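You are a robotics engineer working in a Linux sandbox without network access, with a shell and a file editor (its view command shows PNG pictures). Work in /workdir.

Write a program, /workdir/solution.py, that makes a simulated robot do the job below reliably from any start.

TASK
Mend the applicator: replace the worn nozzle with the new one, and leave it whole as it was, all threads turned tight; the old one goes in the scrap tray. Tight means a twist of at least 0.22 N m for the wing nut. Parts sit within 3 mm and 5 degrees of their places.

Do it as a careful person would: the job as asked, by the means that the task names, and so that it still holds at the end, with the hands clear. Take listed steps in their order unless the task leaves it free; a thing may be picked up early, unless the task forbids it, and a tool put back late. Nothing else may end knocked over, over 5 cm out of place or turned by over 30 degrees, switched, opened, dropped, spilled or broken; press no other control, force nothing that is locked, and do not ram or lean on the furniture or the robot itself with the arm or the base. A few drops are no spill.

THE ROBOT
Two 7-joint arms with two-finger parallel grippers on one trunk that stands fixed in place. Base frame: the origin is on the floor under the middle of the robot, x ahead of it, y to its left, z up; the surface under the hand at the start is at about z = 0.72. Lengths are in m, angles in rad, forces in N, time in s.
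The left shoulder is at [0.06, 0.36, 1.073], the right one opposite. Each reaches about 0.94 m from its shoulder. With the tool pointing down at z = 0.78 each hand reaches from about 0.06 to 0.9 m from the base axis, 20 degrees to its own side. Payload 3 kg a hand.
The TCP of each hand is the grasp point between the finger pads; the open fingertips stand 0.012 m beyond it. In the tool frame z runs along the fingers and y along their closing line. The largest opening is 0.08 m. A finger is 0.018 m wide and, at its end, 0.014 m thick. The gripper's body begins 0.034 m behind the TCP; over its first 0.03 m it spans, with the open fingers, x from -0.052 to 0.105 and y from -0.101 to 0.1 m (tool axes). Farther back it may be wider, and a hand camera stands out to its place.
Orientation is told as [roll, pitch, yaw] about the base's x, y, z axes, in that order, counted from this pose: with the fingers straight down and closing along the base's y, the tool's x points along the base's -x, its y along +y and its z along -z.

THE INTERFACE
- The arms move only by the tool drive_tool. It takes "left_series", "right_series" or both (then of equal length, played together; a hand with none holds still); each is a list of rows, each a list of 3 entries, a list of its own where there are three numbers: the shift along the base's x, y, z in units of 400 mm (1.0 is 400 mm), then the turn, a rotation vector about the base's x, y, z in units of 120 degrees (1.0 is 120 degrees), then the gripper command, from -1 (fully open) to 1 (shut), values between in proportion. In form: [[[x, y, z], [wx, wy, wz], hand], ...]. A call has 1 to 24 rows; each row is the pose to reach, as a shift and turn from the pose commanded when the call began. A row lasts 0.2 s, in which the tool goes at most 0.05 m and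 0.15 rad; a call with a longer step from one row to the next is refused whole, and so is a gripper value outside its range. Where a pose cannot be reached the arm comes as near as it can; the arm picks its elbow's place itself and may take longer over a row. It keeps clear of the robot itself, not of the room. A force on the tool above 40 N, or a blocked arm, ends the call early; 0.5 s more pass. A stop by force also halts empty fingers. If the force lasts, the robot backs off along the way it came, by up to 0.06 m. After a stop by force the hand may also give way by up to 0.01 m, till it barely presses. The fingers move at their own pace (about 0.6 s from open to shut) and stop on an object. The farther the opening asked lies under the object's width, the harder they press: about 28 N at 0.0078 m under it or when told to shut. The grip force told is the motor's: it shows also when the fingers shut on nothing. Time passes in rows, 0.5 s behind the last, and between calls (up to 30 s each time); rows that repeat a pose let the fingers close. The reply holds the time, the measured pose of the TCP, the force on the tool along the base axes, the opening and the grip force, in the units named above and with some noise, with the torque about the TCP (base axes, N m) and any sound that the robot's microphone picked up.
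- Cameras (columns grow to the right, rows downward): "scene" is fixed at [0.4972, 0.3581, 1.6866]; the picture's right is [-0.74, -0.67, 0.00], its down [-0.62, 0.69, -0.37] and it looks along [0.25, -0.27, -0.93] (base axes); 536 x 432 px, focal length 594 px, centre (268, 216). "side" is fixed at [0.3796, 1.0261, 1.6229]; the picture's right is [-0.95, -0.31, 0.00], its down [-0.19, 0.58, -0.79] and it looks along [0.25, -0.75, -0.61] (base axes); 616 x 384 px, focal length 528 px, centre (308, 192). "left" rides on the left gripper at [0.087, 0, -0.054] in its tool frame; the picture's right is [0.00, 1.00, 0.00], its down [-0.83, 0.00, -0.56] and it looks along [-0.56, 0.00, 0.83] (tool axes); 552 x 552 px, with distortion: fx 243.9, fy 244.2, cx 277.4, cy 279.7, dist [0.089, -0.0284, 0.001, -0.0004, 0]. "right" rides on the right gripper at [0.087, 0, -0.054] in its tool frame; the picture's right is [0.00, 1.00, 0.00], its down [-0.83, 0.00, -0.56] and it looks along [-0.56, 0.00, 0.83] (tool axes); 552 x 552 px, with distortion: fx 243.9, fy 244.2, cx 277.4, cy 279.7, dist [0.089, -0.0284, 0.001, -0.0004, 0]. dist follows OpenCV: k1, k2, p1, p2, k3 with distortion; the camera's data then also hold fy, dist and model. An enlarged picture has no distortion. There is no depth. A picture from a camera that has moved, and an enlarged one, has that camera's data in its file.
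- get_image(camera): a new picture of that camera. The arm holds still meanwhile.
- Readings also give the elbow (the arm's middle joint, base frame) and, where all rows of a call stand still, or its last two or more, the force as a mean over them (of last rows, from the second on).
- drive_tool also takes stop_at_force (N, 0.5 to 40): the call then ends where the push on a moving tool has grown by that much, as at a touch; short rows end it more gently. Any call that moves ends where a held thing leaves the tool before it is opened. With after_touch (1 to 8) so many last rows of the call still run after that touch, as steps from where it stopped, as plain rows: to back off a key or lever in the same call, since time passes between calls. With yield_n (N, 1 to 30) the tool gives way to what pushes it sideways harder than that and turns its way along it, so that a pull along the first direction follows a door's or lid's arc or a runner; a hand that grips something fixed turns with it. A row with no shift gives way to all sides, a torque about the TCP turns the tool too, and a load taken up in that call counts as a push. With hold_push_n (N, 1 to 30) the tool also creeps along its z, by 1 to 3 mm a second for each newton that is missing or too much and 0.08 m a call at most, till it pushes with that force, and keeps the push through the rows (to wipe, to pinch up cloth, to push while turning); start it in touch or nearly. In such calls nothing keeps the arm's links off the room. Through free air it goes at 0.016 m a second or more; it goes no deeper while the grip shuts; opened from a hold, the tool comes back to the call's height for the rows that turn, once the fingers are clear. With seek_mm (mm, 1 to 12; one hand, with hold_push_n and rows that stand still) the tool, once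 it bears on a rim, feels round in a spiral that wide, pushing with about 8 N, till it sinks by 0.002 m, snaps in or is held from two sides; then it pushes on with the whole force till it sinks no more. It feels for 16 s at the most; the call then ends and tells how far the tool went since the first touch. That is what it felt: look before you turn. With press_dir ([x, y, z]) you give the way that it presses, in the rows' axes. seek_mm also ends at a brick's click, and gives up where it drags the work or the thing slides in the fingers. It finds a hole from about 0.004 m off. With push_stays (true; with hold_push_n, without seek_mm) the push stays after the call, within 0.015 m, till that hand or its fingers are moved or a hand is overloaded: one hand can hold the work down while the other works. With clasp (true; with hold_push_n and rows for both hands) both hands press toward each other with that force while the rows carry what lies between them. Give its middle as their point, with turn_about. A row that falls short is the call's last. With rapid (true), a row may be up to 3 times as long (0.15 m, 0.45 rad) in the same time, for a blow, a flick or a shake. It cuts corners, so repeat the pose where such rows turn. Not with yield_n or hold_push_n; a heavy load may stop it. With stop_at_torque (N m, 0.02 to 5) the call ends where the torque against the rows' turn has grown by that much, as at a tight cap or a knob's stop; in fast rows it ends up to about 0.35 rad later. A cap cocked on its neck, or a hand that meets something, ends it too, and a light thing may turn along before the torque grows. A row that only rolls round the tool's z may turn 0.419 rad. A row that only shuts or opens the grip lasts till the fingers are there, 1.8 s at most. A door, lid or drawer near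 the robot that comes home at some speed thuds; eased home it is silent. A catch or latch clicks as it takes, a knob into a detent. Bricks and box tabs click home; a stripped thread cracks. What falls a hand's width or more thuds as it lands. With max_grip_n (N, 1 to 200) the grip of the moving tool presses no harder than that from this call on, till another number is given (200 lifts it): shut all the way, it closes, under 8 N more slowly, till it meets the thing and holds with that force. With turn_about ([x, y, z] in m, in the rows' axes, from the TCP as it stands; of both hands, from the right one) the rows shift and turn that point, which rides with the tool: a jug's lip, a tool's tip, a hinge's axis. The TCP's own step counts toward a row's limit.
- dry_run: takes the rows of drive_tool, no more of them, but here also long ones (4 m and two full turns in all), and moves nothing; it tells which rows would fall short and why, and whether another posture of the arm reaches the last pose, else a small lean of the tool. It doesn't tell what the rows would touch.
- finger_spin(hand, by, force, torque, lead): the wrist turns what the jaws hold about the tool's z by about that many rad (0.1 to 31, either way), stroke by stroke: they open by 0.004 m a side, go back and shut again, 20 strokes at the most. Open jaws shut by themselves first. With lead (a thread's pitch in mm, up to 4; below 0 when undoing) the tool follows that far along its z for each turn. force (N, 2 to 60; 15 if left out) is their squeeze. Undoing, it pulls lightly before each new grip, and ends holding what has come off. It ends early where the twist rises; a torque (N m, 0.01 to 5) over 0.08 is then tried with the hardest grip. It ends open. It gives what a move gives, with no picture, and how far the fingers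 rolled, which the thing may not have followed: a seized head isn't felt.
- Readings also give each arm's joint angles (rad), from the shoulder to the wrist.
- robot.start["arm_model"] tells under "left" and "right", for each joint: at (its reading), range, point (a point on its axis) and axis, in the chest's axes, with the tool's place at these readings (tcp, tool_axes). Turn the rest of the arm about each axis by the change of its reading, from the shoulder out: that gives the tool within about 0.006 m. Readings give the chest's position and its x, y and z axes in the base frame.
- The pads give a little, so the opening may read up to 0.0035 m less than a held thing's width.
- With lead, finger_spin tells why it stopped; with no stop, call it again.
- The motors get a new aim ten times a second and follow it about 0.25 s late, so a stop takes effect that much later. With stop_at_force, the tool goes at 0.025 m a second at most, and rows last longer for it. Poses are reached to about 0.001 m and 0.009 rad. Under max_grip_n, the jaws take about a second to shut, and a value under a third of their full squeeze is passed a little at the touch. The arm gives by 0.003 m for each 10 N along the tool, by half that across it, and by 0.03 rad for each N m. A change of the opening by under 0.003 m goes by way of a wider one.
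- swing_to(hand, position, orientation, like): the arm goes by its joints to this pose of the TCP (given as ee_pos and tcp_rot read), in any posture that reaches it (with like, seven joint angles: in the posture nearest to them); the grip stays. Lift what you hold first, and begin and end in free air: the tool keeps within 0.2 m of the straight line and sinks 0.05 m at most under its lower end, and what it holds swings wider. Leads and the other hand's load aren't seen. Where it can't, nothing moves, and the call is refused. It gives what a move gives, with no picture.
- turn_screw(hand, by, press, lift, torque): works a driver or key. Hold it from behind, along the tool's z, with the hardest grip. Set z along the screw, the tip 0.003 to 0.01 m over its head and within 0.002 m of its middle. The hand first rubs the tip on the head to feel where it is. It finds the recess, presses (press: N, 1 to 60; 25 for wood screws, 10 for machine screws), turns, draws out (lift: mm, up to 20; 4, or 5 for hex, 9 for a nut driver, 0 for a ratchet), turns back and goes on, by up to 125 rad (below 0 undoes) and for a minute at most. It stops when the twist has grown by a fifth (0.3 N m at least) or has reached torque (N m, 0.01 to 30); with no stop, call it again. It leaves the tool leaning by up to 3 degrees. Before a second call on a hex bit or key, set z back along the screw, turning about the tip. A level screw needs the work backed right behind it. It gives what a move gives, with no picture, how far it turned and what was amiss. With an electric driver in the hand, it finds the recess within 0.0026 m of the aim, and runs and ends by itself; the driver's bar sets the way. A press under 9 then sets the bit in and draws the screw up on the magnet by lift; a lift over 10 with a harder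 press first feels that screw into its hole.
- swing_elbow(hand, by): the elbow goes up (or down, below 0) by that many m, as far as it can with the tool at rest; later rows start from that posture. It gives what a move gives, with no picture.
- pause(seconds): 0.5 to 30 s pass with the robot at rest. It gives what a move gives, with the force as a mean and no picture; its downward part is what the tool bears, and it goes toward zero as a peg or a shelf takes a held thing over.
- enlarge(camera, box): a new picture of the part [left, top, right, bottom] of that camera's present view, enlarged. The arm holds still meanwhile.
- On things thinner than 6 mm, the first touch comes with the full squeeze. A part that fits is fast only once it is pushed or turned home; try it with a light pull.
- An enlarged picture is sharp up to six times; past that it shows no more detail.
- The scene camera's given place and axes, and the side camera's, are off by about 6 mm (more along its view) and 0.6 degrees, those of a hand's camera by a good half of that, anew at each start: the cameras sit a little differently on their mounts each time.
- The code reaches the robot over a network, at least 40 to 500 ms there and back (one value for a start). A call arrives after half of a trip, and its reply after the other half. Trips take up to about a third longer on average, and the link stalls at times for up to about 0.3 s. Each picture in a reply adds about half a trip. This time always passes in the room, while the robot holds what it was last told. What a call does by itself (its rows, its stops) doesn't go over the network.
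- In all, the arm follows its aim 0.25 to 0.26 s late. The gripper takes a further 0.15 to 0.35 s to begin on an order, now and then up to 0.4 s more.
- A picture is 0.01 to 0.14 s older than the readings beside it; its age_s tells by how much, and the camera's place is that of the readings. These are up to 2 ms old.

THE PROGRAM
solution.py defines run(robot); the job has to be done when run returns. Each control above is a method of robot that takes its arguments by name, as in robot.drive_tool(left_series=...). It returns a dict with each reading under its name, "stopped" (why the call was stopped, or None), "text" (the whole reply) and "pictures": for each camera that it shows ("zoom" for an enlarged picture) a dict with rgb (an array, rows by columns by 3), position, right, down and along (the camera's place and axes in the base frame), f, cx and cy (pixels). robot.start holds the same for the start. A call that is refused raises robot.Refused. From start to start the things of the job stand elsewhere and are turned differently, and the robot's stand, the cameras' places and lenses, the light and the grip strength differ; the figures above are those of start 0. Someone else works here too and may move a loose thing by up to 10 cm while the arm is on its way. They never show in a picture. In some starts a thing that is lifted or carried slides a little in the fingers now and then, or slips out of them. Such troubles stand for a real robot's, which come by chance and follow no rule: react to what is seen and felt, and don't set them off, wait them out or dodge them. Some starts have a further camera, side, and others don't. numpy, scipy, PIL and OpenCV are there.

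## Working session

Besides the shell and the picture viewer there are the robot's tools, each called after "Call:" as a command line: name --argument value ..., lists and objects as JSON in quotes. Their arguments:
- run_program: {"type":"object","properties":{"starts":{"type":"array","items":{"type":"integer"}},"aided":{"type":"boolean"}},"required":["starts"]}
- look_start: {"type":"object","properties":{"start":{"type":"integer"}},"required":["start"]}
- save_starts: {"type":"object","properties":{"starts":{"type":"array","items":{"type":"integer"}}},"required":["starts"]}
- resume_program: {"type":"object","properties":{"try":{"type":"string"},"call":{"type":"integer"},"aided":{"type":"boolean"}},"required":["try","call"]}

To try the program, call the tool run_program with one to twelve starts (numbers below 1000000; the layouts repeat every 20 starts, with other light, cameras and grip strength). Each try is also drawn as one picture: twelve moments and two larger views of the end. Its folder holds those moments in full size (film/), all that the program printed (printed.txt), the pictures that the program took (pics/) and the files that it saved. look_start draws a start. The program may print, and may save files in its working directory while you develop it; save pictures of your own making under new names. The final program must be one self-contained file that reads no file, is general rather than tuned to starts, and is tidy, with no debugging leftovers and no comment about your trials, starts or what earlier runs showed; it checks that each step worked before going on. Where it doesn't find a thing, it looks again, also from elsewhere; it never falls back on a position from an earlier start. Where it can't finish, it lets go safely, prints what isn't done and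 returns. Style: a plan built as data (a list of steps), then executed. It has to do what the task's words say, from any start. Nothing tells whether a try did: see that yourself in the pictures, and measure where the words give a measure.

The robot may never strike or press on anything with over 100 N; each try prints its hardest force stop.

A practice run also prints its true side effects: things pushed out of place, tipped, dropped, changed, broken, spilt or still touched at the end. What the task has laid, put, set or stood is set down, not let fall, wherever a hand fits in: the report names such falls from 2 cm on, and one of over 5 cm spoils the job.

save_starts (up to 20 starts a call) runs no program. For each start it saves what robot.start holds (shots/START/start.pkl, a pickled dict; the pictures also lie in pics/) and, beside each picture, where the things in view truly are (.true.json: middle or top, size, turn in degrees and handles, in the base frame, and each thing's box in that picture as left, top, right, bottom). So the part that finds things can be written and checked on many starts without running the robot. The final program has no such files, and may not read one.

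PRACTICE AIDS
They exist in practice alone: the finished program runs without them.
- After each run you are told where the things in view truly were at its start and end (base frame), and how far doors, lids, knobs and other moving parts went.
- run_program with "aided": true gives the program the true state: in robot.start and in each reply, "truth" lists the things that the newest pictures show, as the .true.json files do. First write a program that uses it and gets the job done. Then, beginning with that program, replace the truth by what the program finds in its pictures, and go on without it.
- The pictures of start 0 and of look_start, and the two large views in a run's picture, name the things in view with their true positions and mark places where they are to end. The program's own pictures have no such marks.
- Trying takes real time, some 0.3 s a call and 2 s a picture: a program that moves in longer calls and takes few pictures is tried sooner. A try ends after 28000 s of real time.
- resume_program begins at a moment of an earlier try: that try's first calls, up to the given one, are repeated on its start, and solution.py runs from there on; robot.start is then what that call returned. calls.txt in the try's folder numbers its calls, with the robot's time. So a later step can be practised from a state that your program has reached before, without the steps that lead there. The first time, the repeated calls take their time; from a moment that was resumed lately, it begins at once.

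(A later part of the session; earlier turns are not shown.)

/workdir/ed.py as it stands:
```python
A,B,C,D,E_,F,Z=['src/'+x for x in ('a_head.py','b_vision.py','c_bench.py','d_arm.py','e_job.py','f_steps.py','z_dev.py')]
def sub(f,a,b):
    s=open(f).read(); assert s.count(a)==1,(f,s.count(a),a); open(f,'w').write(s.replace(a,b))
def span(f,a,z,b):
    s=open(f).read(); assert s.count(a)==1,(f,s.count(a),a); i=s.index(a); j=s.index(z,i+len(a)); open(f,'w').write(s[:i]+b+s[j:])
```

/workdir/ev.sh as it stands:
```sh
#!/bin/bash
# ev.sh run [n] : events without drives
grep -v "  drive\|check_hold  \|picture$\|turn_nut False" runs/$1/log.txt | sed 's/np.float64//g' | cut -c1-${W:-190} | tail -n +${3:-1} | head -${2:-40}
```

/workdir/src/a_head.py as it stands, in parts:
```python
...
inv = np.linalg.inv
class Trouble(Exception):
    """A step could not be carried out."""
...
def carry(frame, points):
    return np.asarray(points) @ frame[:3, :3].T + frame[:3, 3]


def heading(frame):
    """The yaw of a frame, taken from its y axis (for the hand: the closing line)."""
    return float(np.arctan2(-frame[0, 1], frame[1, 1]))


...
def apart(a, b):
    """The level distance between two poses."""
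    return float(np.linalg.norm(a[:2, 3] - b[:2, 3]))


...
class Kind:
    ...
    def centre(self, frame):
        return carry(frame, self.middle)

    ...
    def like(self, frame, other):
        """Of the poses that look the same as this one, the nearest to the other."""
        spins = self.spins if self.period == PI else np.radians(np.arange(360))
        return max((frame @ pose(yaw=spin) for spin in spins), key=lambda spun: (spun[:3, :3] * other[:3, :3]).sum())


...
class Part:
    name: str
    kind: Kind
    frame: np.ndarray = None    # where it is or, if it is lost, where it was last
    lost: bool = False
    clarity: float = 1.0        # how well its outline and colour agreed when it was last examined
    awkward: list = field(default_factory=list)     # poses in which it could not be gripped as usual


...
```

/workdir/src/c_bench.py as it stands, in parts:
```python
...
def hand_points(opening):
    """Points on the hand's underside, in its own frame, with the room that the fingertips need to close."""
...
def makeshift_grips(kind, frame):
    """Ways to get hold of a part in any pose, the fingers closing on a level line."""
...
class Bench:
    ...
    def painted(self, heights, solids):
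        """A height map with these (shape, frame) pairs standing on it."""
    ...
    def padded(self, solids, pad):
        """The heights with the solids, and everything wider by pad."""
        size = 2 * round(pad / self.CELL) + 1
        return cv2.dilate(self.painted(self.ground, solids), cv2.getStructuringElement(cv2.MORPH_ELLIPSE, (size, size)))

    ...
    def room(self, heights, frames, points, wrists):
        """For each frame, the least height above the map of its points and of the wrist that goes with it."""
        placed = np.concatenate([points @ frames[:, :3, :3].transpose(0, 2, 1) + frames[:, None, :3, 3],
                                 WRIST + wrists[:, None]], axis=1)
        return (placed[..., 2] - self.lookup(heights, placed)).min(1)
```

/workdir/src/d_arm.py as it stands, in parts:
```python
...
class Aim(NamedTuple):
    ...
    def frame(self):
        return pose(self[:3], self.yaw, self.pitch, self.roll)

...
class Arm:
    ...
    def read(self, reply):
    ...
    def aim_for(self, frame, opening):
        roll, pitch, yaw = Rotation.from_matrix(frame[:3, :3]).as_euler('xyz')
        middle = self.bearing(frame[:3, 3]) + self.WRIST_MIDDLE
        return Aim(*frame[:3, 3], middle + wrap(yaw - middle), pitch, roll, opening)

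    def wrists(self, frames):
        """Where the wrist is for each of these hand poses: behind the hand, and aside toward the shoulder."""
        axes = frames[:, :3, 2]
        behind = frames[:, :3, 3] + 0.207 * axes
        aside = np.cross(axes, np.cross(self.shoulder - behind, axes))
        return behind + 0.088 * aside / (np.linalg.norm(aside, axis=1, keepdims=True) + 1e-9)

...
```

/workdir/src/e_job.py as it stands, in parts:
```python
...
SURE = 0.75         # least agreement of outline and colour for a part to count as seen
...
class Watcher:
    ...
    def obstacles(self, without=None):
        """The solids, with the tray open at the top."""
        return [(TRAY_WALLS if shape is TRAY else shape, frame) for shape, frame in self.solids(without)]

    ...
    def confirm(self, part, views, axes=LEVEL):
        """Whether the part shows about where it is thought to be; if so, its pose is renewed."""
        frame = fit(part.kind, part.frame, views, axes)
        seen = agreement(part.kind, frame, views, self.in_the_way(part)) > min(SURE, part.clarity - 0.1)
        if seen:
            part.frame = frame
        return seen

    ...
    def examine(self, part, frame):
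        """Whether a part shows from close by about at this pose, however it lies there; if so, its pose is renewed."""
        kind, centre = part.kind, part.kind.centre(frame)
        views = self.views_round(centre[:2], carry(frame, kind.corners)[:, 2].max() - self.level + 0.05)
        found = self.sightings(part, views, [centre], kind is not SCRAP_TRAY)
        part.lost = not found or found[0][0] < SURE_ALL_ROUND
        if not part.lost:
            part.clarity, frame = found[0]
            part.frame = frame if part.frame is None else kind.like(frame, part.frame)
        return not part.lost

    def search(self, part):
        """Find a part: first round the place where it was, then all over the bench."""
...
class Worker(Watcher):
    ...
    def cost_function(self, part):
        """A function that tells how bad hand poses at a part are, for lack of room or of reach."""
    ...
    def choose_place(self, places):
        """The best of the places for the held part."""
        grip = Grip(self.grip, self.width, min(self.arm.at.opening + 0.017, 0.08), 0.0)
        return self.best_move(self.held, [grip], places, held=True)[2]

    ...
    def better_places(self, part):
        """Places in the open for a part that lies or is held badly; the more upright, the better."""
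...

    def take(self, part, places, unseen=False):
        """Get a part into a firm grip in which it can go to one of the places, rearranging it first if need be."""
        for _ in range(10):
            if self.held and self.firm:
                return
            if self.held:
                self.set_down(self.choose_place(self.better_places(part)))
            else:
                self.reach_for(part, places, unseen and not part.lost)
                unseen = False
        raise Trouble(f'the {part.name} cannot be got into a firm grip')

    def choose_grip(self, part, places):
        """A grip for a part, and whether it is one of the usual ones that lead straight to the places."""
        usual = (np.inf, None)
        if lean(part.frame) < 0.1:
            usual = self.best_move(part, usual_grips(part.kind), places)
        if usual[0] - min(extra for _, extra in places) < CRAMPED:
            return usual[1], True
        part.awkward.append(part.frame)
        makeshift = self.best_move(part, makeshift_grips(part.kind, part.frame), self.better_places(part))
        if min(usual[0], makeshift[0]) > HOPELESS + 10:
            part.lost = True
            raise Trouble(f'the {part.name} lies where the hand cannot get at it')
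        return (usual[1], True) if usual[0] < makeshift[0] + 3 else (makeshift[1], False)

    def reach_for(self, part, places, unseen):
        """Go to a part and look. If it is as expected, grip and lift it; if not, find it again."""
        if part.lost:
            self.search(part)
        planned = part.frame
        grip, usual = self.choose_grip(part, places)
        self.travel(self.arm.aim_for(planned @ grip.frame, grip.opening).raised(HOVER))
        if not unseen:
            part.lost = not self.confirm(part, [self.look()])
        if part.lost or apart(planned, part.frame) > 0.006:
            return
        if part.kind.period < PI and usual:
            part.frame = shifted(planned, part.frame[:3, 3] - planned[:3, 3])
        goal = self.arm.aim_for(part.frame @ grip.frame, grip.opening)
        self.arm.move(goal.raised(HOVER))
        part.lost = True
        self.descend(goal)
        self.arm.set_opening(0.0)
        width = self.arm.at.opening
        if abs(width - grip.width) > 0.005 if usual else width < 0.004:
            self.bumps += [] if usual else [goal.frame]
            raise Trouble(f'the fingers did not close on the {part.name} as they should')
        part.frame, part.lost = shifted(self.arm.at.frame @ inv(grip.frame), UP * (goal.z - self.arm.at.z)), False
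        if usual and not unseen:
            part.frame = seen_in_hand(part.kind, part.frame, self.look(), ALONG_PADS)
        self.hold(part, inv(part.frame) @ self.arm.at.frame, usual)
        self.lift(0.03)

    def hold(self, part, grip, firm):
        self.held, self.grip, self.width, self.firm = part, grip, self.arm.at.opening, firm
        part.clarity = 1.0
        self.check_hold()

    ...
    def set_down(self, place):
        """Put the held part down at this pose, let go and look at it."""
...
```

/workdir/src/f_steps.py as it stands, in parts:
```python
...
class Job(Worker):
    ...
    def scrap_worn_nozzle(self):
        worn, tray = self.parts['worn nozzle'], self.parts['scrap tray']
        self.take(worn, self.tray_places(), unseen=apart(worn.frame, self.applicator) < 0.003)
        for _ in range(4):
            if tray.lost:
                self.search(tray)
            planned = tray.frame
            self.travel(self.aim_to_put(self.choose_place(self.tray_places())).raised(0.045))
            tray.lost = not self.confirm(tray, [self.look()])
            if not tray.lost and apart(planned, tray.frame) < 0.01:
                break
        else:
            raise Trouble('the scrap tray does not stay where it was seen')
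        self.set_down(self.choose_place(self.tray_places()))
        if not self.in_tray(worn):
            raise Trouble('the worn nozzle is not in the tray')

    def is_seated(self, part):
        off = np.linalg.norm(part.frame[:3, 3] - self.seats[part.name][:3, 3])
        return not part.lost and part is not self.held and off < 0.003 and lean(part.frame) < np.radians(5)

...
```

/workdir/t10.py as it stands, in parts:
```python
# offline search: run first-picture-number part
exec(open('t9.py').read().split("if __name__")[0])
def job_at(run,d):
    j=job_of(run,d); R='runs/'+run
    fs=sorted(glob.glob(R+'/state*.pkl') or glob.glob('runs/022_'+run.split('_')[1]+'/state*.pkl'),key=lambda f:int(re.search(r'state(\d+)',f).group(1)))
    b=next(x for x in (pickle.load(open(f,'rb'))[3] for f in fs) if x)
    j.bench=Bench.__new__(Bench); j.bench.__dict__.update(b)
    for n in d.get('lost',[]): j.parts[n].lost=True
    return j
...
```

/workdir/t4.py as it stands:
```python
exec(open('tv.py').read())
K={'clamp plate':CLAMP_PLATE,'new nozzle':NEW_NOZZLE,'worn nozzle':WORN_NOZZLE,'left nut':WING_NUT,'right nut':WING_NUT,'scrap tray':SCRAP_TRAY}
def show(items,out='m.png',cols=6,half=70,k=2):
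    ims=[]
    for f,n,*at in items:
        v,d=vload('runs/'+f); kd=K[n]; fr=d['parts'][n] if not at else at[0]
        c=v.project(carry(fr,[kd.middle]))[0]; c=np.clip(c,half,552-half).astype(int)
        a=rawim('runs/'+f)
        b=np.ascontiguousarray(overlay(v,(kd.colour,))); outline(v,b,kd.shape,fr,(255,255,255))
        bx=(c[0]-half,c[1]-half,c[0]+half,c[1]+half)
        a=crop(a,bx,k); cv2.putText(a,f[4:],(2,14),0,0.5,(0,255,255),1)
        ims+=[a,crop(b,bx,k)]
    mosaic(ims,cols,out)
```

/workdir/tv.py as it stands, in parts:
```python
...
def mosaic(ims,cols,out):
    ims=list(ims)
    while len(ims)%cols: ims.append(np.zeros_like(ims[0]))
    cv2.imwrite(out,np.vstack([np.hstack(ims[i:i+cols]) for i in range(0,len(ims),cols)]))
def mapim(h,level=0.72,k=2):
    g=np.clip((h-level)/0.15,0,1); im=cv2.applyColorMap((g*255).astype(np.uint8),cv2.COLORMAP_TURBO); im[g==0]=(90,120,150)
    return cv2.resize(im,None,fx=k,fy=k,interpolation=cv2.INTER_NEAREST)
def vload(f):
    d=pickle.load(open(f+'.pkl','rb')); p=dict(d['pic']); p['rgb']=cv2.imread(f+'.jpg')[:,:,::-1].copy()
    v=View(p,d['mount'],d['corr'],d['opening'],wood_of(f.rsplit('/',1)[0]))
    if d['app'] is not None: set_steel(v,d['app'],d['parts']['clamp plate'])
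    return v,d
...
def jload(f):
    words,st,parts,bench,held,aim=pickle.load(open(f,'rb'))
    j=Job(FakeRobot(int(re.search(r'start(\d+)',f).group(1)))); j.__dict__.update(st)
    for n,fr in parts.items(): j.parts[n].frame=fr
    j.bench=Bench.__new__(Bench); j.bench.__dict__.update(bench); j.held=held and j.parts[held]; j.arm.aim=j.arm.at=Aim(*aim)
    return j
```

Call:
run_program --starts '[7,9,17,18]' --aided true

```text
start 7: the program ran to its end; ended at 786 s after 252 calls; force stops 0; side effects: none; picture: runs/029_start7/film.png
truly, at the start (base frame, m): new nozzle middle [0.609, 0.202, 0.75], turned 147.0 degrees; clamp plate middle [0.735, 0.15, 0.794], turned -90.0 degrees; wing nut middle [0.735, 0.206, 0.813], turned -90.0 degrees; wing nut middle [0.735, 0.094, 0.813], turned -90.0 degrees; worn nozzle middle [0.735, 0.15, 0.803], turned -90.0 degrees; scrap top [0.707, -0.003, 0.724], turned 63.0 degrees; scrap tray middle [0.707, -0.003, 0.735], turned 63.0 degrees; green plug middle [0.621, 0.295, 0.727], turned 1.0 degrees; blue plug middle [0.657, 0.355, 0.727], turned 1.0 degrees; red plug middle [0.693, 0.295, 0.727], turned 1.0 degrees; white plug middle [0.729, 0.355, 0.727], turned 1.0 degrees
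truly, at the end (base frame, m): new nozzle middle [0.609, 0.202, 0.75], turned 147.0 degrees; clamp plate middle [0.735, 0.15, 0.794], turned -89.0 degrees; wing nut middle [0.6, 0.07, 0.733], turned 23.0 degrees; wing nut middle [0.734, -0.035, 0.733], turned -159.0 degrees; worn nozzle middle [0.735, 0.15, 0.803], turned -90.0 degrees; scrap top [0.715, -0.003, 0.724], turned 64.0 degrees; green plug middle [0.621, 0.295, 0.727], turned 1.0 degrees; blue plug middle [0.657, 0.355, 0.727], turned 1.0 degrees; red plug middle [0.693, 0.295, 0.727], turned 1.0 degrees; white plug middle [0.729, 0.355, 0.727], turned 1.0 degrees
unscrew the right nut and put it aside: a move was stopped (the held thing left the tool; the commanded pose is now the measured one)
the right nut slipped out of the fingers
unscrew the right nut and put it aside: the hand met something on its way down
unscrew the right nut and put it aside: the right nut lies where the hand cannot get at it
unscrew the right nut and put it aside: the right nut lies where the hand cannot get at it
unscrew the right nut and put it aside: the right nut lies where the hand cannot get at it
unscrew the right nut and put it aside: the right nut lies where the hand cannot get at it
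unscrew the right nut and put it aside: the hand met something on its way down
NOT DONE: unscrew the right nut and put it aside; put the clamp plate aside; put the worn nozzle in the scrap tray; fit the new nozzle; fit the clamp plate; start the left nut on its stud; run the left nut down; start the right nut on its stud; run the right nut down; tighten the right nut; tighten the left nut; try the right nut again; inspect the applicator; look into the scrap tray

start 9: the program ran to its end; ended at 720 s after 243 calls; force stops 0; side effects: none; picture: runs/029_start9/film.png
truly, at the start (base frame, m): new nozzle middle [0.595, 0.207, 0.75], turned 135.0 degrees; clamp plate middle [0.735, 0.2, 0.794], turned -90.0 degrees; wing nut middle [0.735, 0.256, 0.813], turned -90.0 degrees; wing nut middle [0.735, 0.144, 0.813], turned -90.0 degrees; worn nozzle middle [0.735, 0.2, 0.803], turned -90.0 degrees; scrap top [0.714, -0.054, 0.724], turned -55.0 degrees; green plug middle [0.621, 0.345, 0.727], turned 1.0 degrees; scrap tray middle [0.714, -0.054, 0.735], turned -55.0 degrees; blue plug middle [0.657, 0.405, 0.727], turned 1.0 degrees; red plug middle [0.693, 0.345, 0.727], turned 1.0 degrees
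truly, at the end (base frame, m): new nozzle middle [0.595, 0.207, 0.75], turned 135.0 degrees; clamp plate middle [0.735, 0.2, 0.794], turned -90.0 degrees; wing nut middle [0.6, -0.12, 0.733], turned -67.0 degrees; wing nut middle [0.925, 0.175, 0.729], turned -103.0 degrees; worn nozzle middle [0.735, 0.2, 0.803], turned -90.0 degrees; scrap top [0.714, -0.054, 0.724], turned -55.0 degrees; green plug middle [0.621, 0.345, 0.727], turned 1.0 degrees; blue plug middle [0.657, 0.405, 0.727], turned 1.0 degrees; red plug middle [0.693, 0.345, 0.727], turned 1.0 degrees; white plug middle [0.729, 0.405, 0.727], turned 1.0 degrees
unscrew the right nut and put it aside: a move was stopped (the held thing left the tool; the commanded pose is now the measured one)
the right nut slipped out of the fingers
unscrew the right nut and put it aside: the right nut lies where the hand cannot get at it
unscrew the right nut and put it aside: the right nut lies where the hand cannot get at it
unscrew the right nut and put it aside: the right nut lies where the hand cannot get at it
unscrew the right nut and put it aside: the right nut lies where the hand cannot get at it
unscrew the right nut and put it aside: the right nut lies where the hand cannot get at it
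unscrew the right nut and put it aside: the right nut lies where the hand cannot get at it
NOT DONE: unscrew the right nut and put it aside; put the clamp plate aside; put the worn nozzle in the scrap tray; fit the new nozzle; fit the clamp plate; start the left nut on its stud; run the left nut down; start the right nut on its stud; run the right nut down; tighten the right nut; tighten the left nut; try the right nut again; inspect the applicator; look into the scrap tray

start 17: the program ran to its end; ended at 1280 s after 489 calls; force stops 0; side effects: none; picture: runs/029_start17/film.png
truly, at the start (base frame, m): new nozzle middle [0.611, 0.075, 0.75], turned -125.0 degrees; clamp plate middle [0.735, 0.2, 0.794], turned -90.0 degrees; wing nut middle [0.735, 0.256, 0.813], turned -90.0 degrees; wing nut middle [0.735, 0.144, 0.813], turned -90.0 degrees; worn nozzle middle [0.735, 0.2, 0.803], turned -90.0 degrees; scrap top [0.715, -0.156, 0.724], turned -90.0 degrees; green plug middle [0.621, 0.345, 0.727], turned 1.0 degrees; blue plug middle [0.657, 0.405, 0.727], turned 1.0 degrees; red plug middle [0.693, 0.345, 0.727], turned 1.0 degrees; white plug middle [0.729, 0.405, 0.727], turned 1.0 degrees; scrap tray middle [0.715, -0.156, 0.735], turned -90.0 degrees
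truly, at the end (base frame, m): new nozzle middle [0.736, 0.199, 0.803], turned -146.0 degrees; clamp plate middle [0.736, 0.199, 0.794], turned -90.0 degrees; wing nut middle [0.735, 0.256, 0.819], turned 91.0 degrees; wing nut middle [0.735, 0.144, 0.819], turned 78.0 degrees; worn nozzle middle [0.717, -0.159, 0.754], turned -166.0 degrees; scrap top [0.715, -0.156, 0.724], turned -90.0 degrees; green plug middle [0.621, 0.345, 0.727], turned 1.0 degrees; blue plug middle [0.657, 0.405, 0.727], turned 1.0 degrees; red plug middle [0.693, 0.345, 0.727], turned 1.0 degrees; white plug middle [0.729, 0.405, 0.727], turned 1.0 degrees
unscrew the left nut and put it aside: a move was stopped (the held thing left the tool; the commanded pose is now the measured one)
the left nut slipped out of the fingers
unscrew the right nut and put it aside: a move was stopped (the held thing left the tool; the commanded pose is now the measured one)
the right nut slipped out of the fingers
put the clamp plate aside: a move was stopped (the held thing left the tool; the commanded pose is now the measured one)
the clamp plate slipped out of the fingers
put the worn nozzle in the scrap tray: a move was stopped (the held thing left the tool; the commanded pose is now the measured one)
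the worn nozzle slipped out of the fingers
fit the clamp plate: a move was stopped (the held thing left the tool; the commanded pose is now the measured one)
the clamp plate slipped out of the fingers
start the right nut on its stud: a move was stopped (the held thing left the tool; the commanded pose is now the measured one)
the right nut slipped out of the fingers

start 18: the program ran to its end; ended at 1893 s after 756 calls; force stops 0; side effects: none; picture: runs/029_start18/film.png
truly, at the start (base frame, m): new nozzle middle [0.594, -0.058, 0.75], turned -165.0 degrees; clamp plate middle [0.735, 0.2, 0.794], turned -90.0 degrees; wing nut middle [0.735, 0.256, 0.813], turned -90.0 degrees; wing nut middle [0.735, 0.144, 0.813], turned -90.0 degrees; worn nozzle middle [0.735, 0.2, 0.803], turned -90.0 degrees; scrap top [0.745, -0.109, 0.724], turned -80.0 degrees; scrap tray middle [0.745, -0.109, 0.735], turned -80.0 degrees; green plug middle [0.621, 0.345, 0.727], turned 1.0 degrees; blue plug middle [0.657, 0.405, 0.727], turned 1.0 degrees; red plug middle [0.693, 0.345, 0.727], turned 1.0 degrees; white plug middle [0.729, 0.405, 0.727], turned 1.0 degrees
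truly, at the end (base frame, m): new nozzle middle [0.594, -0.058, 0.75], turned -165.0 degrees; clamp plate middle [0.735, 0.2, 0.794], turned -90.0 degrees; wing nut middle [0.539, 0.21, 0.729], turned 82.0 degrees; wing nut middle [0.735, 0.144, 0.813], turned -90.0 degrees; worn nozzle middle [0.735, 0.2, 0.804], turned -90.0 degrees; scrap top [0.745, -0.109, 0.724], turned -80.0 degrees; green plug middle [0.621, 0.345, 0.727], turned 1.0 degrees; red plug middle [0.693, 0.345, 0.727], turned 1.0 degrees; blue plug middle [0.657, 0.405, 0.727], turned 1.0 degrees; white plug middle [0.729, 0.405, 0.727], turned 1.0 degrees; scrap tray middle [0.745, -0.109, 0.735], turned -80.0 degrees
unscrew the left nut and put it aside: a move was stopped (the held thing left the tool; the commanded pose is now the measured one)
the left nut slipped out of the fingers
unscrew the left nut and put it aside: the left nut cannot be got into a firm grip
unscrew the left nut and put it aside: the left nut cannot be got into a firm grip
unscrew the left nut and put it aside: the left nut cannot be got into a firm grip
BUDGET USED UP
```

```bash
cd /workdir; for s in 7 9 18; do echo "## $s"; W=200 ./ev.sh 029_start$s 400 | awk '/INJECT/{f=1} f' | grep -v "^\[[0-9]* [0-9]*s\] \(search\|check_hold\|take TR\)" | sed 's/\(sightings [^)]*)\).*/\1/' | head -$([ $s = 18 ] && echo 30 || echo 11); done
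```

```text
## 7
[125 308s] INJECT DROP right nut 9 13
[137 334s] sightings right nut 6.7s [(0.73, [0.727, -0.035, 0.736], 90)
[137 334s] sightings right nut 6.5s [(0.55, [0.853, 0.031, 0.796], 90)
[137 334s] sightings right nut 6.9s [(0.36, [0.848, -0.024, 0.801], 90)
[137 334s] sightings right nut 6.1s []
[137 334s] sightings right nut 5.9s [(0.23, [0.739, 0.084, 0.808], 0)
[145 379s] sightings right nut 7.3s [(0.72, [0.727, -0.035, 0.734], 90)
[145 379s] examine True right nut at [ 0.7272 -0.0353  0.7338] yaw 107.3 lean 90.0 | err [1.2 0.7 0.8] true yaw -160.0 tilt 90   
[145 379s] best_move right nut 1.5s cost 29.6 w 0.037 [ 0.725 -0.029  0.741] [-73.0, -12.0, 0.0] -> [0.57  0.026 0.738] [-90.0, -12.0, -0.0] tilt 90
[147 395s] confirm True right nut at [ 0.7272 -0.0395  0.7338] yaw 100.4 lean 90.0 | err [ 1.2 -3.5  0.8] true yaw -160.0 tilt 90 agree 0.72  
[150 400s] MOVED scrap [ 0.708 -0.003  0.724] -> [ 0.715 -0.003  0.724] 64.0 None
## 9
[126 305s] INJECT DROP right nut 10 18
[137 329s] sightings right nut 6.4s [(0.65, [0.834, 0.334, 0.785], 90)
[137 329s] sightings right nut 6.7s [(0.52, [0.94, 0.105, 0.793], 163)
[137 329s] sightings right nut 6.4s [(0.79, [0.924, 0.174, 0.729], 90)
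[145 364s] sightings right nut 6.8s [(0.83, [0.925, 0.174, 0.729], 90)
[145 364s] examine True right nut at [0.9251 0.1741 0.7294] yaw -12.8 lean 90.0 | err [ 0.1 -0.9  0.4] true yaw -103.0 tilt 90   
[145 364s] best_move right nut 2.4s cost 106.7 w 0.037 [0.931 0.173 0.737] [-13.0, 52.0, -0.0] -> [ 0.584 -0.04   0.743] [-0.0, -25.0, 0.0] tilt 13
[156 392s] sightings right nut 7.0s [(0.59, [0.833, 0.334, 0.787], 90)
[156 392s] sightings right nut 6.3s [(0.57, [0.833, 0.355, 0.794], 90)
[156 392s] sightings right nut 6.5s [(0.57, [0.956, 0.105, 0.774], 0)
[156 392s] sightings right nut 6.4s [(0.83, [0.925, 0.174, 0.729], 90)
## 18
[72 166s] INJECT DROP left nut 2 16
[83 186s] sightings left nut 5.9s [(0.79, [0.537, 0.211, 0.729], 90)
[91 206s] sightings left nut 6.1s [(0.82, [0.538, 0.211, 0.729], 90)
[91 206s] examine True left nut at [0.5378 0.2109 0.7293] yaw -8.0 lean 90.0 | err [-1.2  0.9  0.3] true yaw 82.0 tilt 90   
[91 206s] best_move left nut 1.0s cost 5.2 w 0.037 [0.544 0.21  0.737] [-188.0, -34.0, 0.0] -> [0.605 0.215 0.743] [-135.0, 43.0, -0.0] tilt 13
[94 224s] confirm False left nut at [0.5378 0.2109 0.7293] yaw -8.0 lean 90.0 | err [-1.2  0.9  0.3] true yaw 82.0 tilt 90 agree 0.64  
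[103 240s] sightings left nut 6.4s [(0.83, [0.538, 0.211, 0.729], 90)
[111 261s] sightings left nut 6.4s [(0.83, [0.538, 0.211, 0.729], 90)
[111 261s] examine True left nut at [0.5379 0.2107 0.7293] yaw -8.0 lean 90.0 | err [-1.1  0.7  0.3] true yaw 82.0 tilt 90   
[111 261s] best_move left nut 1.0s cost 5.2 w 0.037 [0.544 0.21  0.737] [-188.0, -34.0, 0.0] -> [0.605 0.215 0.743] [-135.0, 43.0, 0.0] tilt 13
[113 271s] confirm False left nut at [0.5379 0.2107 0.7293] yaw -8.0 lean 90.0 | err [-1.1  0.7  0.3] true yaw 82.0 tilt 90 agree 0.64  
[122 287s] sightings left nut 6.7s [(0.82, [0.538, 0.211, 0.729], 90)
[130 308s] sightings left nut 6.6s [(0.84, [0.538, 0.211, 0.729], 90)
[130 308s] examine True left nut at [0.5378 0.2107 0.7293] yaw -8.2 lean 90.0 | err [-1.2  0.7  0.3] true yaw 82.0 tilt 90   
[130 308s] best_move left nut 1.1s cost 5.3 w 0.037 [0.544 0.21  0.737] [-188.0, -34.0, 0.0] -> [0.605 0.215 0.743] [-135.0, 43.0, 0.0] tilt 13
[132 319s] confirm False left nut at [0.5378 0.2107 0.7293] yaw -8.2 lean 90.0 | err [-1.2  0.7  0.3] true yaw 82.0 tilt 90 agree 0.64  
[141 334s] sightings left nut 6.6s [(0.83, [0.538, 0.211, 0.729], 90)
[149 355s] sightings left nut 5.8s [(0.83, [0.538, 0.211, 0.729], 90)
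[149 355s] examine True left nut at [0.5377 0.2108 0.7293] yaw -8.4 lean 90.0 | err [-1.3  0.8  0.3] true yaw 82.0 tilt 90   
[149 355s] best_move left nut 1.4s cost 5.2 w 0.037 [0.544 0.21  0.737] [-188.0, -34.0, 0.0] -> [0.605 0.215 0.743] [-135.0, 43.0, 0.0] tilt 13
[151 366s] confirm False left nut at [0.5377 0.2108 0.7293] yaw -8.4 lean 90.0 | err [-1.3  0.8  0.3] true yaw 82.0 tilt 90 agree 0.62  
[160 382s] sightings left nut 6.7s [(0.83, [0.538, 0.211, 0.729], 90)
[168 403s] sightings left nut 6.0s [(0.82, [0.538, 0.211, 0.729], 90)
[168 403s] examine True left nut at [0.5376 0.2107 0.7293] yaw -8.5 lean 90.0 | err [-1.4  0.7  0.3] true yaw 82.0 tilt 90   
[168 403s] best_move left nut 1.1s cost 5.3 w 0.037 [0.544 0.21  0.737] [-189.0, -34.0, 0.0] -> [0.605 0.215 0.743] [-135.0, 43.0, -0.0] tilt 13
[170 413s] confirm False left nut at [0.5376 0.2107 0.7293] yaw -8.5 lean 90.0 | err [-1.4  0.7  0.3] true yaw 82.0 tilt 90 agree 0.63  
[179 429s] sightings left nut 6.9s [(0.83, [0.538, 0.211, 0.729], 90)
[187 451s] sightings left nut 6.7s [(0.83, [0.538, 0.211, 0.729], 90)
[187 451s] examine True left nut at [0.5376 0.2108 0.7293] yaw -8.3 lean 90.0 | err [-1.4  0.8  0.3] true yaw 82.0 tilt 90   
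[187 451s] best_move left nut 1.1s cost 5.3 w 0.037 [0.544 0.21  0.737] [-188.0, -34.0, 0.0] -> [0.605 0.215 0.743] [-135.0, 43.0, 0.0] tilt 13
```

```bash
cd /workdir && cat > e2.py <<'EOF'
exec(open('ed.py').read())
sub(A,'''    clarity: float = 1.0        # how well its outline and colour agreed when it was last examined
''','')
sub(E_,"> min(SURE, part.clarity - 0.1)\n","> SURE\n")
sub(E_,'''            part.clarity, frame = found[0]
            part.frame = frame if part.frame is None else kind.like(frame, part.frame)
''','''            part.frame = found[0][1] if part.frame is None else kind.like(found[0][1], part.frame)
''')
sub(E_,'''        part.clarity = 1.0
''','')
span(E_,'    def take(','    def choose_grip','''    def take(self, part, places, look=True):
        """Get a part into a firm grip in which it can go to one of the places, rearranging it first if need be."""
        for _ in range(12):
            if self.held and self.firm:
                return
            if self.held:
                self.set_down(self.choose_place(self.better_places(part)))
            elif part.lost:
                self.search(part)
                look = False
            else:
                self.reach_for(part, places, look)
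                look = True
        raise Trouble(f'the {part.name} cannot be got into a firm grip')

''')
sub(E_,'''    def reach_for(self, part, places, unseen):
        """Go to a part and look. If it is as expected, grip and lift it; if not, find it again."""
        if part.lost:
            self.search(part)
''','''    def reach_for(self, part, places, look):
        """Go to a part and, unless a look shows that it is not as expected, grip and lift it."""
''')
sub(E_,"        if not unseen:\n","        if look:\n")
sub(E_,"if usual and not unseen:","if usual and part.kind.slips:")
sub(F,"unseen=apart(worn.frame, self.applicator) < 0.003)","look=not self.is_seated(worn))")
EOF
python e2.py; cat > /tmp/v.py <<'EOF'
exec(open("t10.py").read().rsplit("if __name__",1)[0])
ims=[]
for run in ('029_start7','029_start9'):
    j=jload(f'runs/{run}/state026.pkl'); b=j.bench
    h=b.painted(b.ground,j.obstacles()+j.reserved); im=mapim(h,k=4)
    for x in np.arange(0.4,1.1,0.1): cv2.putText(im,f'{x:.1f}',(2,int((x-.35)/.005*4)),0,0.4,(255,255,255),1)
    for y in np.arange(-0.4,0.7,0.1): cv2.putText(im,f'{y:.1f}',(int((y+.5)/.005*4),10),0,0.4,(255,255,255),1)
    ims.append(im)
mosaic(ims,1,'m.png')
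EOF
python /tmp/v.py; grep "best_move" runs/029_start9/log.txt runs/029_start7/log.txt | cut -c1-200 | head -16
```

```text
runs/029_start9/log.txt:[26 39s] best_move clamp plate 0.1s cost 5.2 w 0.052 [0.735 0.199 0.802] [-90.0, 0.0, 0.0] -> [0.6   0.07  0.734] [-90.0, 0.0, 0.0] tilt 0
runs/029_start9/log.txt:[72 170s] best_move left nut 0.1s cost 2.0 w 0.016 [0.734 0.256 0.844] [89.0, -0.0, -0.0] -> [ 0.6   -0.12   0.739] [-45.0, -0.0, -0.0] tilt 0
runs/029_start9/log.txt:[126 305s] best_move right nut 0.1s cost 3.4 w 0.016 [0.735 0.144 0.844] [80.0, 0.0, -0.0] -> [0.83  0.27  0.739] [-135.0, -0.0, 0.0] tilt 0
runs/029_start9/log.txt:[145 364s] best_move right nut 2.4s cost 106.7 w 0.037 [0.931 0.173 0.737] [-13.0, 52.0, -0.0] -> [ 0.584 -0.04   0.743] [-0.0, -25.0, 0.0] tilt 13
runs/029_start9/log.txt:[164 433s] best_move right nut 2.2s cost 106.7 w 0.037 [0.931 0.173 0.737] [-13.0, 52.0, 0.0] -> [ 0.584 -0.04   0.743] [-0.0, -25.0, 0.0] tilt 13
runs/029_start9/log.txt:[183 499s] best_move right nut 2.4s cost 106.8 w 0.037 [0.931 0.172 0.737] [-13.0, 52.0, -0.0] -> [ 0.584 -0.04   0.743] [-0.0, -25.0, 0.0] tilt 13
runs/029_start9/log.txt:[202 566s] best_move right nut 2.3s cost 106.7 w 0.037 [0.931 0.173 0.737] [-13.0, 52.0, -0.0] -> [ 0.584 -0.04   0.743] [-0.0, -25.0, 0.0] tilt 13
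runs/029_start9/log.txt:[221 634s] best_move right nut 1.9s cost 106.6 w 0.037 [0.931 0.173 0.737] [-12.0, 52.0, 0.0] -> [ 0.584 -0.04   0.743] [-0.0, -25.0, -0.0] tilt 13
runs/029_start9/log.txt:[240 704s] best_move right nut 2.3s cost 106.7 w 0.037 [0.931 0.173 0.737] [-13.0, 52.0, -0.0] -> [ 0.584 -0.04   0.743] [-0.0, -25.0, -0.0] tilt 13
runs/029_start7/log.txt:[26 40s] best_move clamp plate 0.1s cost 5.2 w 0.052 [0.736 0.15  0.802] [-90.0, 0.0, 0.0] -> [ 0.61  -0.15   0.734] [-90.0, 0.0, 0.0] tilt 0
runs/029_start7/log.txt:[72 171s] best_move left nut 0.1s cost 1.0 w 0.016 [0.735 0.206 0.845] [85.0, 0.0, 0.0] -> [0.6   0.07  0.739] [45.0, 0.0, 0.0] tilt 0
runs/029_start7/log.txt:[125 308s] best_move right nut 0.1s cost 2.4 w 0.016 [0.735 0.093 0.845] [76.0, 0.0, -0.0] -> [ 0.57  -0.01   0.739] [-90.0, -0.0, 0.0] tilt 0
runs/029_start7/log.txt:[145 379s] best_move right nut 1.5s cost 29.6 w 0.037 [ 0.725 -0.029  0.741] [-73.0, -12.0, 0.0] -> [0.57  0.026 0.738] [-90.0, -12.0, -0.0] tilt 90
runs/029_start7/log.txt:[168 467s] best_move right nut 0.1s cost 102.8 w 0.018 [0.933 0.105 0.838] [-87.0, -0.0, 0.0] -> [0.76  0.29  0.739] [-135.0, 0.0, 0.0] tilt 0
runs/029_start7/log.txt:[168 467s] best_move right nut 0.3s cost 38.2 w 0.037 [0.933 0.105 0.845] [-199.0, 52.0, 0.0] -> [0.57  0.02  0.746] [-113.0, 52.0, -0.0] tilt 0
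runs/029_start7/log.txt:[186 537s] best_move right nut 1.6s cost 30.0 w 0.033 [ 0.731 -0.03   0.742] [-67.0, -34.0, 0.0] -> [ 0.585 -0.042  0.742] [-135.0, 43.0, 0.0] tilt 13
```

View /workdir/m.png

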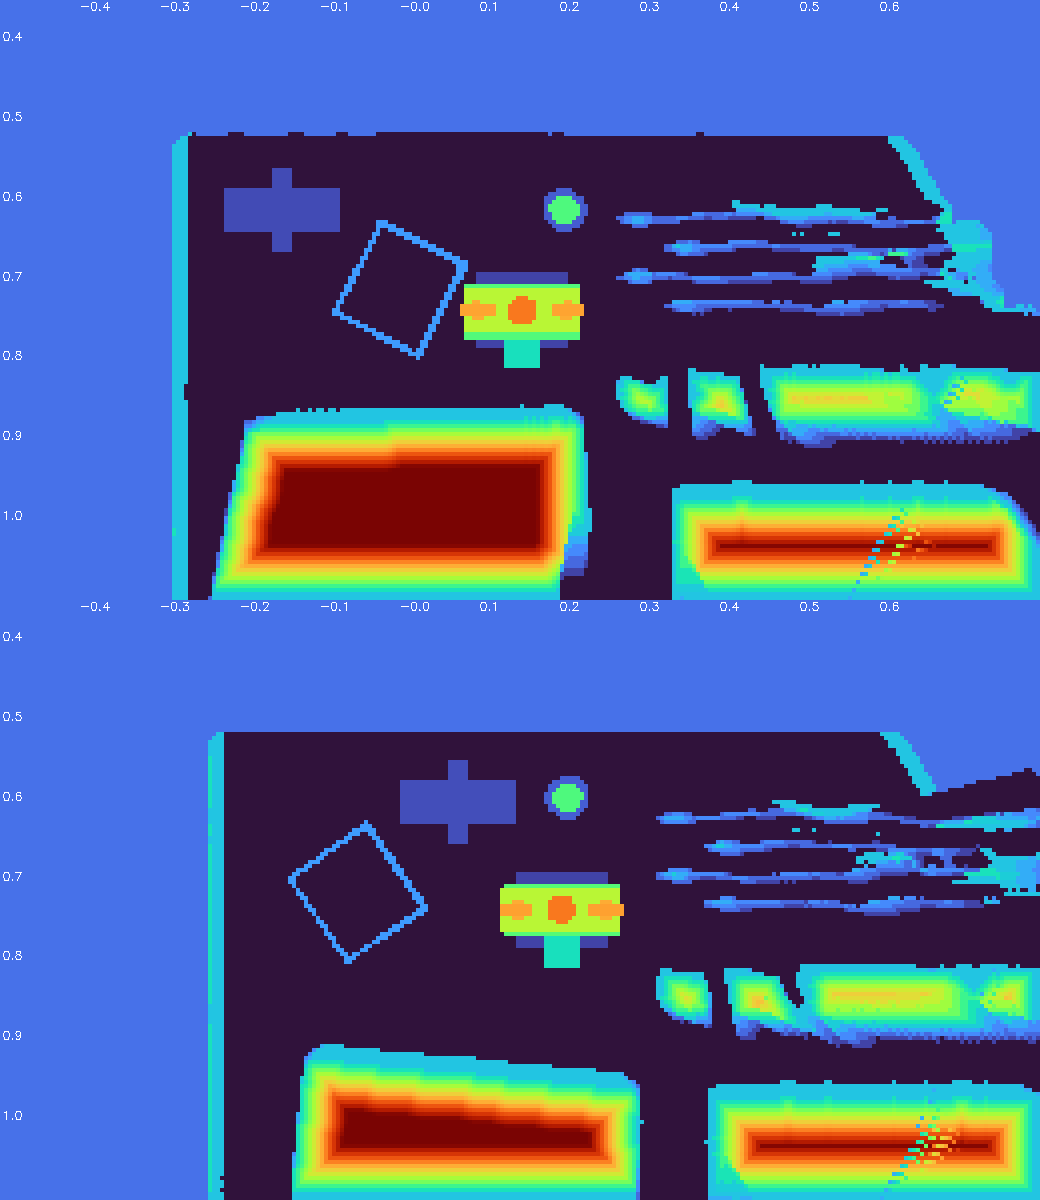

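```bash
cd /workdir && cat > /tmp/v.py <<'EOF'
exec(open("t10.py").read().rsplit("if __name__",1)[0])
v,d=vload('runs/029_start7/v147'); j=job_at('029_start7',d); p=j.parts['right nut']
print(np.round(p.frame,3), np.round(j.parts['scrap tray'].frame[:3,3],3), np.degrees(heading(j.parts['scrap tray'].frame)), carry(inv(j.parts['scrap tray'].frame),p.kind.centre(p.frame)))
cost=j.cost_function(p); G=makeshift_grips(p.kind,p.frame); obs=j.obstacles(p)
maps=[j.bench.padded(obs,pad) for pad in (0,0.005,0.015)]
R=[]
for g in G:
    f=(p.frame@g.frame)[None]; pts=hand_points(g.opening)
    R.append((round(float(g.extra+cost(f,g.opening)[0]),1),round(float(g.extra),1),round(g.width,3),round(g.opening,3),np.round(np.degrees(j.arm.aim_for(f[0],0)[3:5])).tolist(),round(f[0,2,3],3),[round(float(j.bench.room(m,f,pts,j.arm.wrists(f))[0]),4) for m in maps]))
for r in sorted(R)[:12]: print(r)
P=j.better_places(p); print(len(P),sorted(round(float(e),1) for _,e in P)[::200])
EOF
python /tmp/v.py; grep "^\[1[45][0-9] " runs/029_start7/log.txt | grep "drive\|TROUB" | cut -c1-220 | tail -n +3 | head -8; cat > /tmp/w.py <<'EOF'
exec(open('t4.py').read())
v,d=vload('runs/029_start7/v147')
show([(f'029_start7/v{n:03d}','right nut',d['parts']['right nut']) for n in (139,141,143,145,147)],cols=4,half=55,k=3)
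EOF
python /tmp/w.py
```

```text
[[ 0.88  -0.37  -0.298  0.731]
 [ 0.275 -0.115  0.955 -0.047]
 [-0.387 -0.922  0.     0.734]
 [ 0.     0.     0.     1.   ]] [ 0.709 -0.003  0.72 ] 62.787720455248 [-0.02033739 -0.03139511  0.01350125]
(16.9, 1.9, np.float64(0.029), np.float64(0.062), [-73.0, 0.0], np.float64(0.741), [-0.0215, -0.0215, -0.0215])
(17.2, 1.8, np.float64(0.037), np.float64(0.054), [-73.0, -12.0], np.float64(0.741), [-0.0194, -0.0315, -0.0334])
(17.5, 1.6, np.float64(0.037), np.float64(0.054), [-73.0, -12.0], np.float64(0.739), [-0.0213, -0.0335, -0.0353])
(17.6, 1.6, np.float64(0.037), np.float64(0.054), [-73.0, 0.0], np.float64(0.737), [-0.0251, -0.0251, -0.0251])
(18.0, 3.1, np.float64(0.026), np.float64(0.042), [17.0, -34.0], np.float64(0.741), [-0.0178, -0.0211, -0.0245])
(18.1, 3.1, np.float64(0.026), np.float64(0.042), [17.0, -34.0], np.float64(0.74), [-0.0184, -0.0217, -0.0251])
(18.1, 3.1, np.float64(0.026), np.float64(0.042), [17.0, -24.0], np.float64(0.741), [-0.0192, -0.0217, -0.0241])
(18.1, 3.1, np.float64(0.026), np.float64(0.043), [-163.0, 12.0], np.float64(0.741), [-0.0206, -0.0206, -0.0231])
(18.1, 3.1, np.float64(0.026), np.float64(0.043), [-163.0, 35.0], np.float64(0.741), [-0.0176, -0.021, -0.0245])
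(18.1, 3.1, np.float64(0.026), np.float64(0.043), [17.0, -12.0], np.float64(0.741), [-0.0206, -0.0206, -0.0231])
(18.2, 3.1, np.float64(0.026), np.float64(0.043), [-163.0, 24.0], np.float64(0.741), [-0.0192, -0.0217, -0.0241])
(18.2, 3.1, np.float64(0.026), np.float64(0.043), [-163.0, 35.0], np.float64(0.74), [-0.0182, -0.0216, -0.0251])
4736 [0.5, 1.6, 2.3, 3.2, 4.1, 5.0, 6.7, 9.0, 11.9, 13.8, 15.1, 16.3, 18.5, 20.0, 21.5, 23.8, 26.6, 29.5, 30.8, 31.6, 33.8, 40.5, 51.3, 110.1]
[144 379s]   drive 16  [0.7251, -0.0368, 0.7969] [0.0, 0.0, 1.018] F [0.1, 0.3, 0.1] T -0.04 w 0.0799 [[0.7, 1.1, -0.3, 1.0, 0.4, 1.0, 1.4]]
[146 395s]   drive 24  [0.725, -0.0295, 0.7957] [0.003, -0.211, -1.272] F [0.3, -0.2, 0.6] T 0.01 w 0.0538 [[0.4, 1.0, 0.2, 1.3, 0.0, 0.7, -0.8]]
[148 396s]   drive 1  [0.7259, -0.0334, 0.7964] [0.004, -0.211, -1.387] F [-0.5, -0.6, -0.1] T 0.02 w 0.0538 [[0.4, 1.0, 0.2, 1.3, 0.0, 0.7, -0.9]]
[149 399s]   drive 12 {'stop_at_force': 5} [0.7268, -0.0343, 0.7629] [0.005, -0.206, -1.395] F [-0.8, 0.2, 3.0] T 0.1 w 0.0538 [[0.4, 1.1, 0.2, 1.2, 0.0, 0.7, -0.9], "stopped in row 10 (left hand): the force on the tool 
[149 399s] take TROUBLE the hand met something on its way down
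[150 400s]   drive 1  [0.7267, -0.0338, 0.763] [0.0, -0.202, -1.393] F [-0.2, -1.5, 2.4] T 0.01 w 0.0711 [[0.4, 1.1, 0.2, 1.2, 0.0, 0.7, -0.9]]
[151 403s]   drive 9 {'stop_at_force': 15} [0.7269, -0.033, 0.8014] [-0.005, -0.206, -1.391] F [0.7, -0.1, 0.1] T 0.0 w 0.0712 [[0.4, 1.0, 0.2, 1.3, 0.0, 0.8, -0.9]]
[152 404s]   drive 3  [0.7261, -0.0331, 0.9098] [-0.005, -0.206, -1.391] F [0.5, 0.1, -0.5] T 0.0 w 0.0712 [[0.4, 0.8, 0.2, 1.3, 0.0, 0.9, -0.9]]
```

View /workdir/m.png

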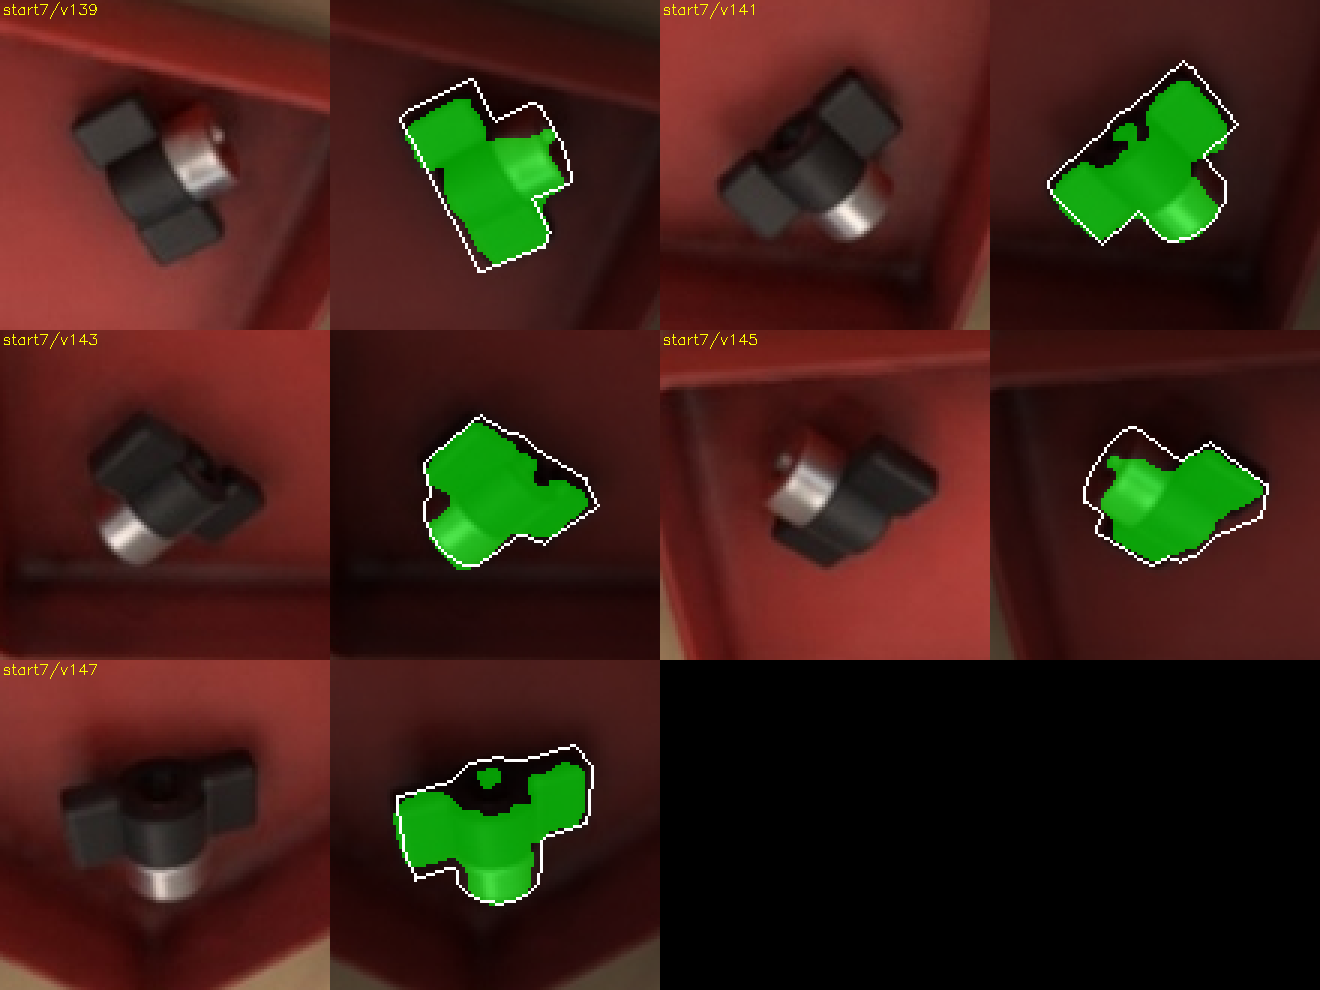

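```bash
cd /workdir && cat > exam.py <<'EOF'
import sys,re,glob
for f in sorted(sum([glob.glob(f'runs/{a}*/log.txt') for a in sys.argv[1:]],[])):
    last=None; out=[]
    for l in open(f):
        if ' sightings ' in l: last=l
        m=re.search(r'\] examine (True|False) (.*?) at .*?(err \[([^]]*)\].*tilt (\S+))?\s*$',l)
        if m and last:
            s=re.search(r'\[\((\S+), (\[[^]]*\]), (\d+)',last)
            if not s: continue
            e=max(abs(float(x)) for x in m.group(4).split()) if m.group(4) else -1
            out.append(f"{m.group(2).split()[-1] if 'nut' in m.group(2) else m.group(2).split()[0]}:{s.group(1)}"+(f"(F {s.group(2)})" if m.group(1)=='False' else f"(e{e:.0f} {s.group(3)}/{m.group(5)}{' '+s.group(2) if e>5 or e<0 else ''})"))
    print(f[5:-8],' '.join(dict.fromkeys(out)))
EOF
python exam.py 026 028 029 | cut -c1-900
```

```text
026_start7 nut:0.73(F [0.724, 0.195, 0.813]) nut:0.55(F [0.829, 0.288, 0.79]) nut:0.45(F [0.833, 0.374, 0.729]) nut:0.75(e1 170/0) nut:0.73(F [0.726, 0.198, 0.814]) nut:0.43(F [0.848, 0.375, 0.729]) nut:0.48(F [0.826, 0.409, 0.729]) nut:0.45(F [0.828, 0.366, 0.729])
028_start7 nut:0.77(e1 0/0) nut:0.83(e1 0/0)
029_start17 nut:0.85(e0 0/0) nut:0.88(e0 0/0) nut:0.87(e0 0/0) nut:0.91(e1 0/0) clamp:0.95(e0 0/0) worn:0.9(e1 0/0) new:0.97(e1 0/0) clamp:0.94(e0 0/0) clamp:0.94(e1 0/0) nut:0.89(e1 0/0)
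029_start18 nut:0.82(e1 90/90) nut:0.83(e1 90/90) nut:0.84(e1 90/90) nut:0.81(e1 90/90) nut:0.82(e2 90/90)
029_start7 nut:0.72(e1 90/90) nut:0.74(e199 0/90 [0.933, 0.105, 0.832]) nut:0.74(e2 90/90) nut:0.73(e1 90/90)
029_start9 nut:0.83(e1 90/90) nut:0.84(e1 90/90)
```

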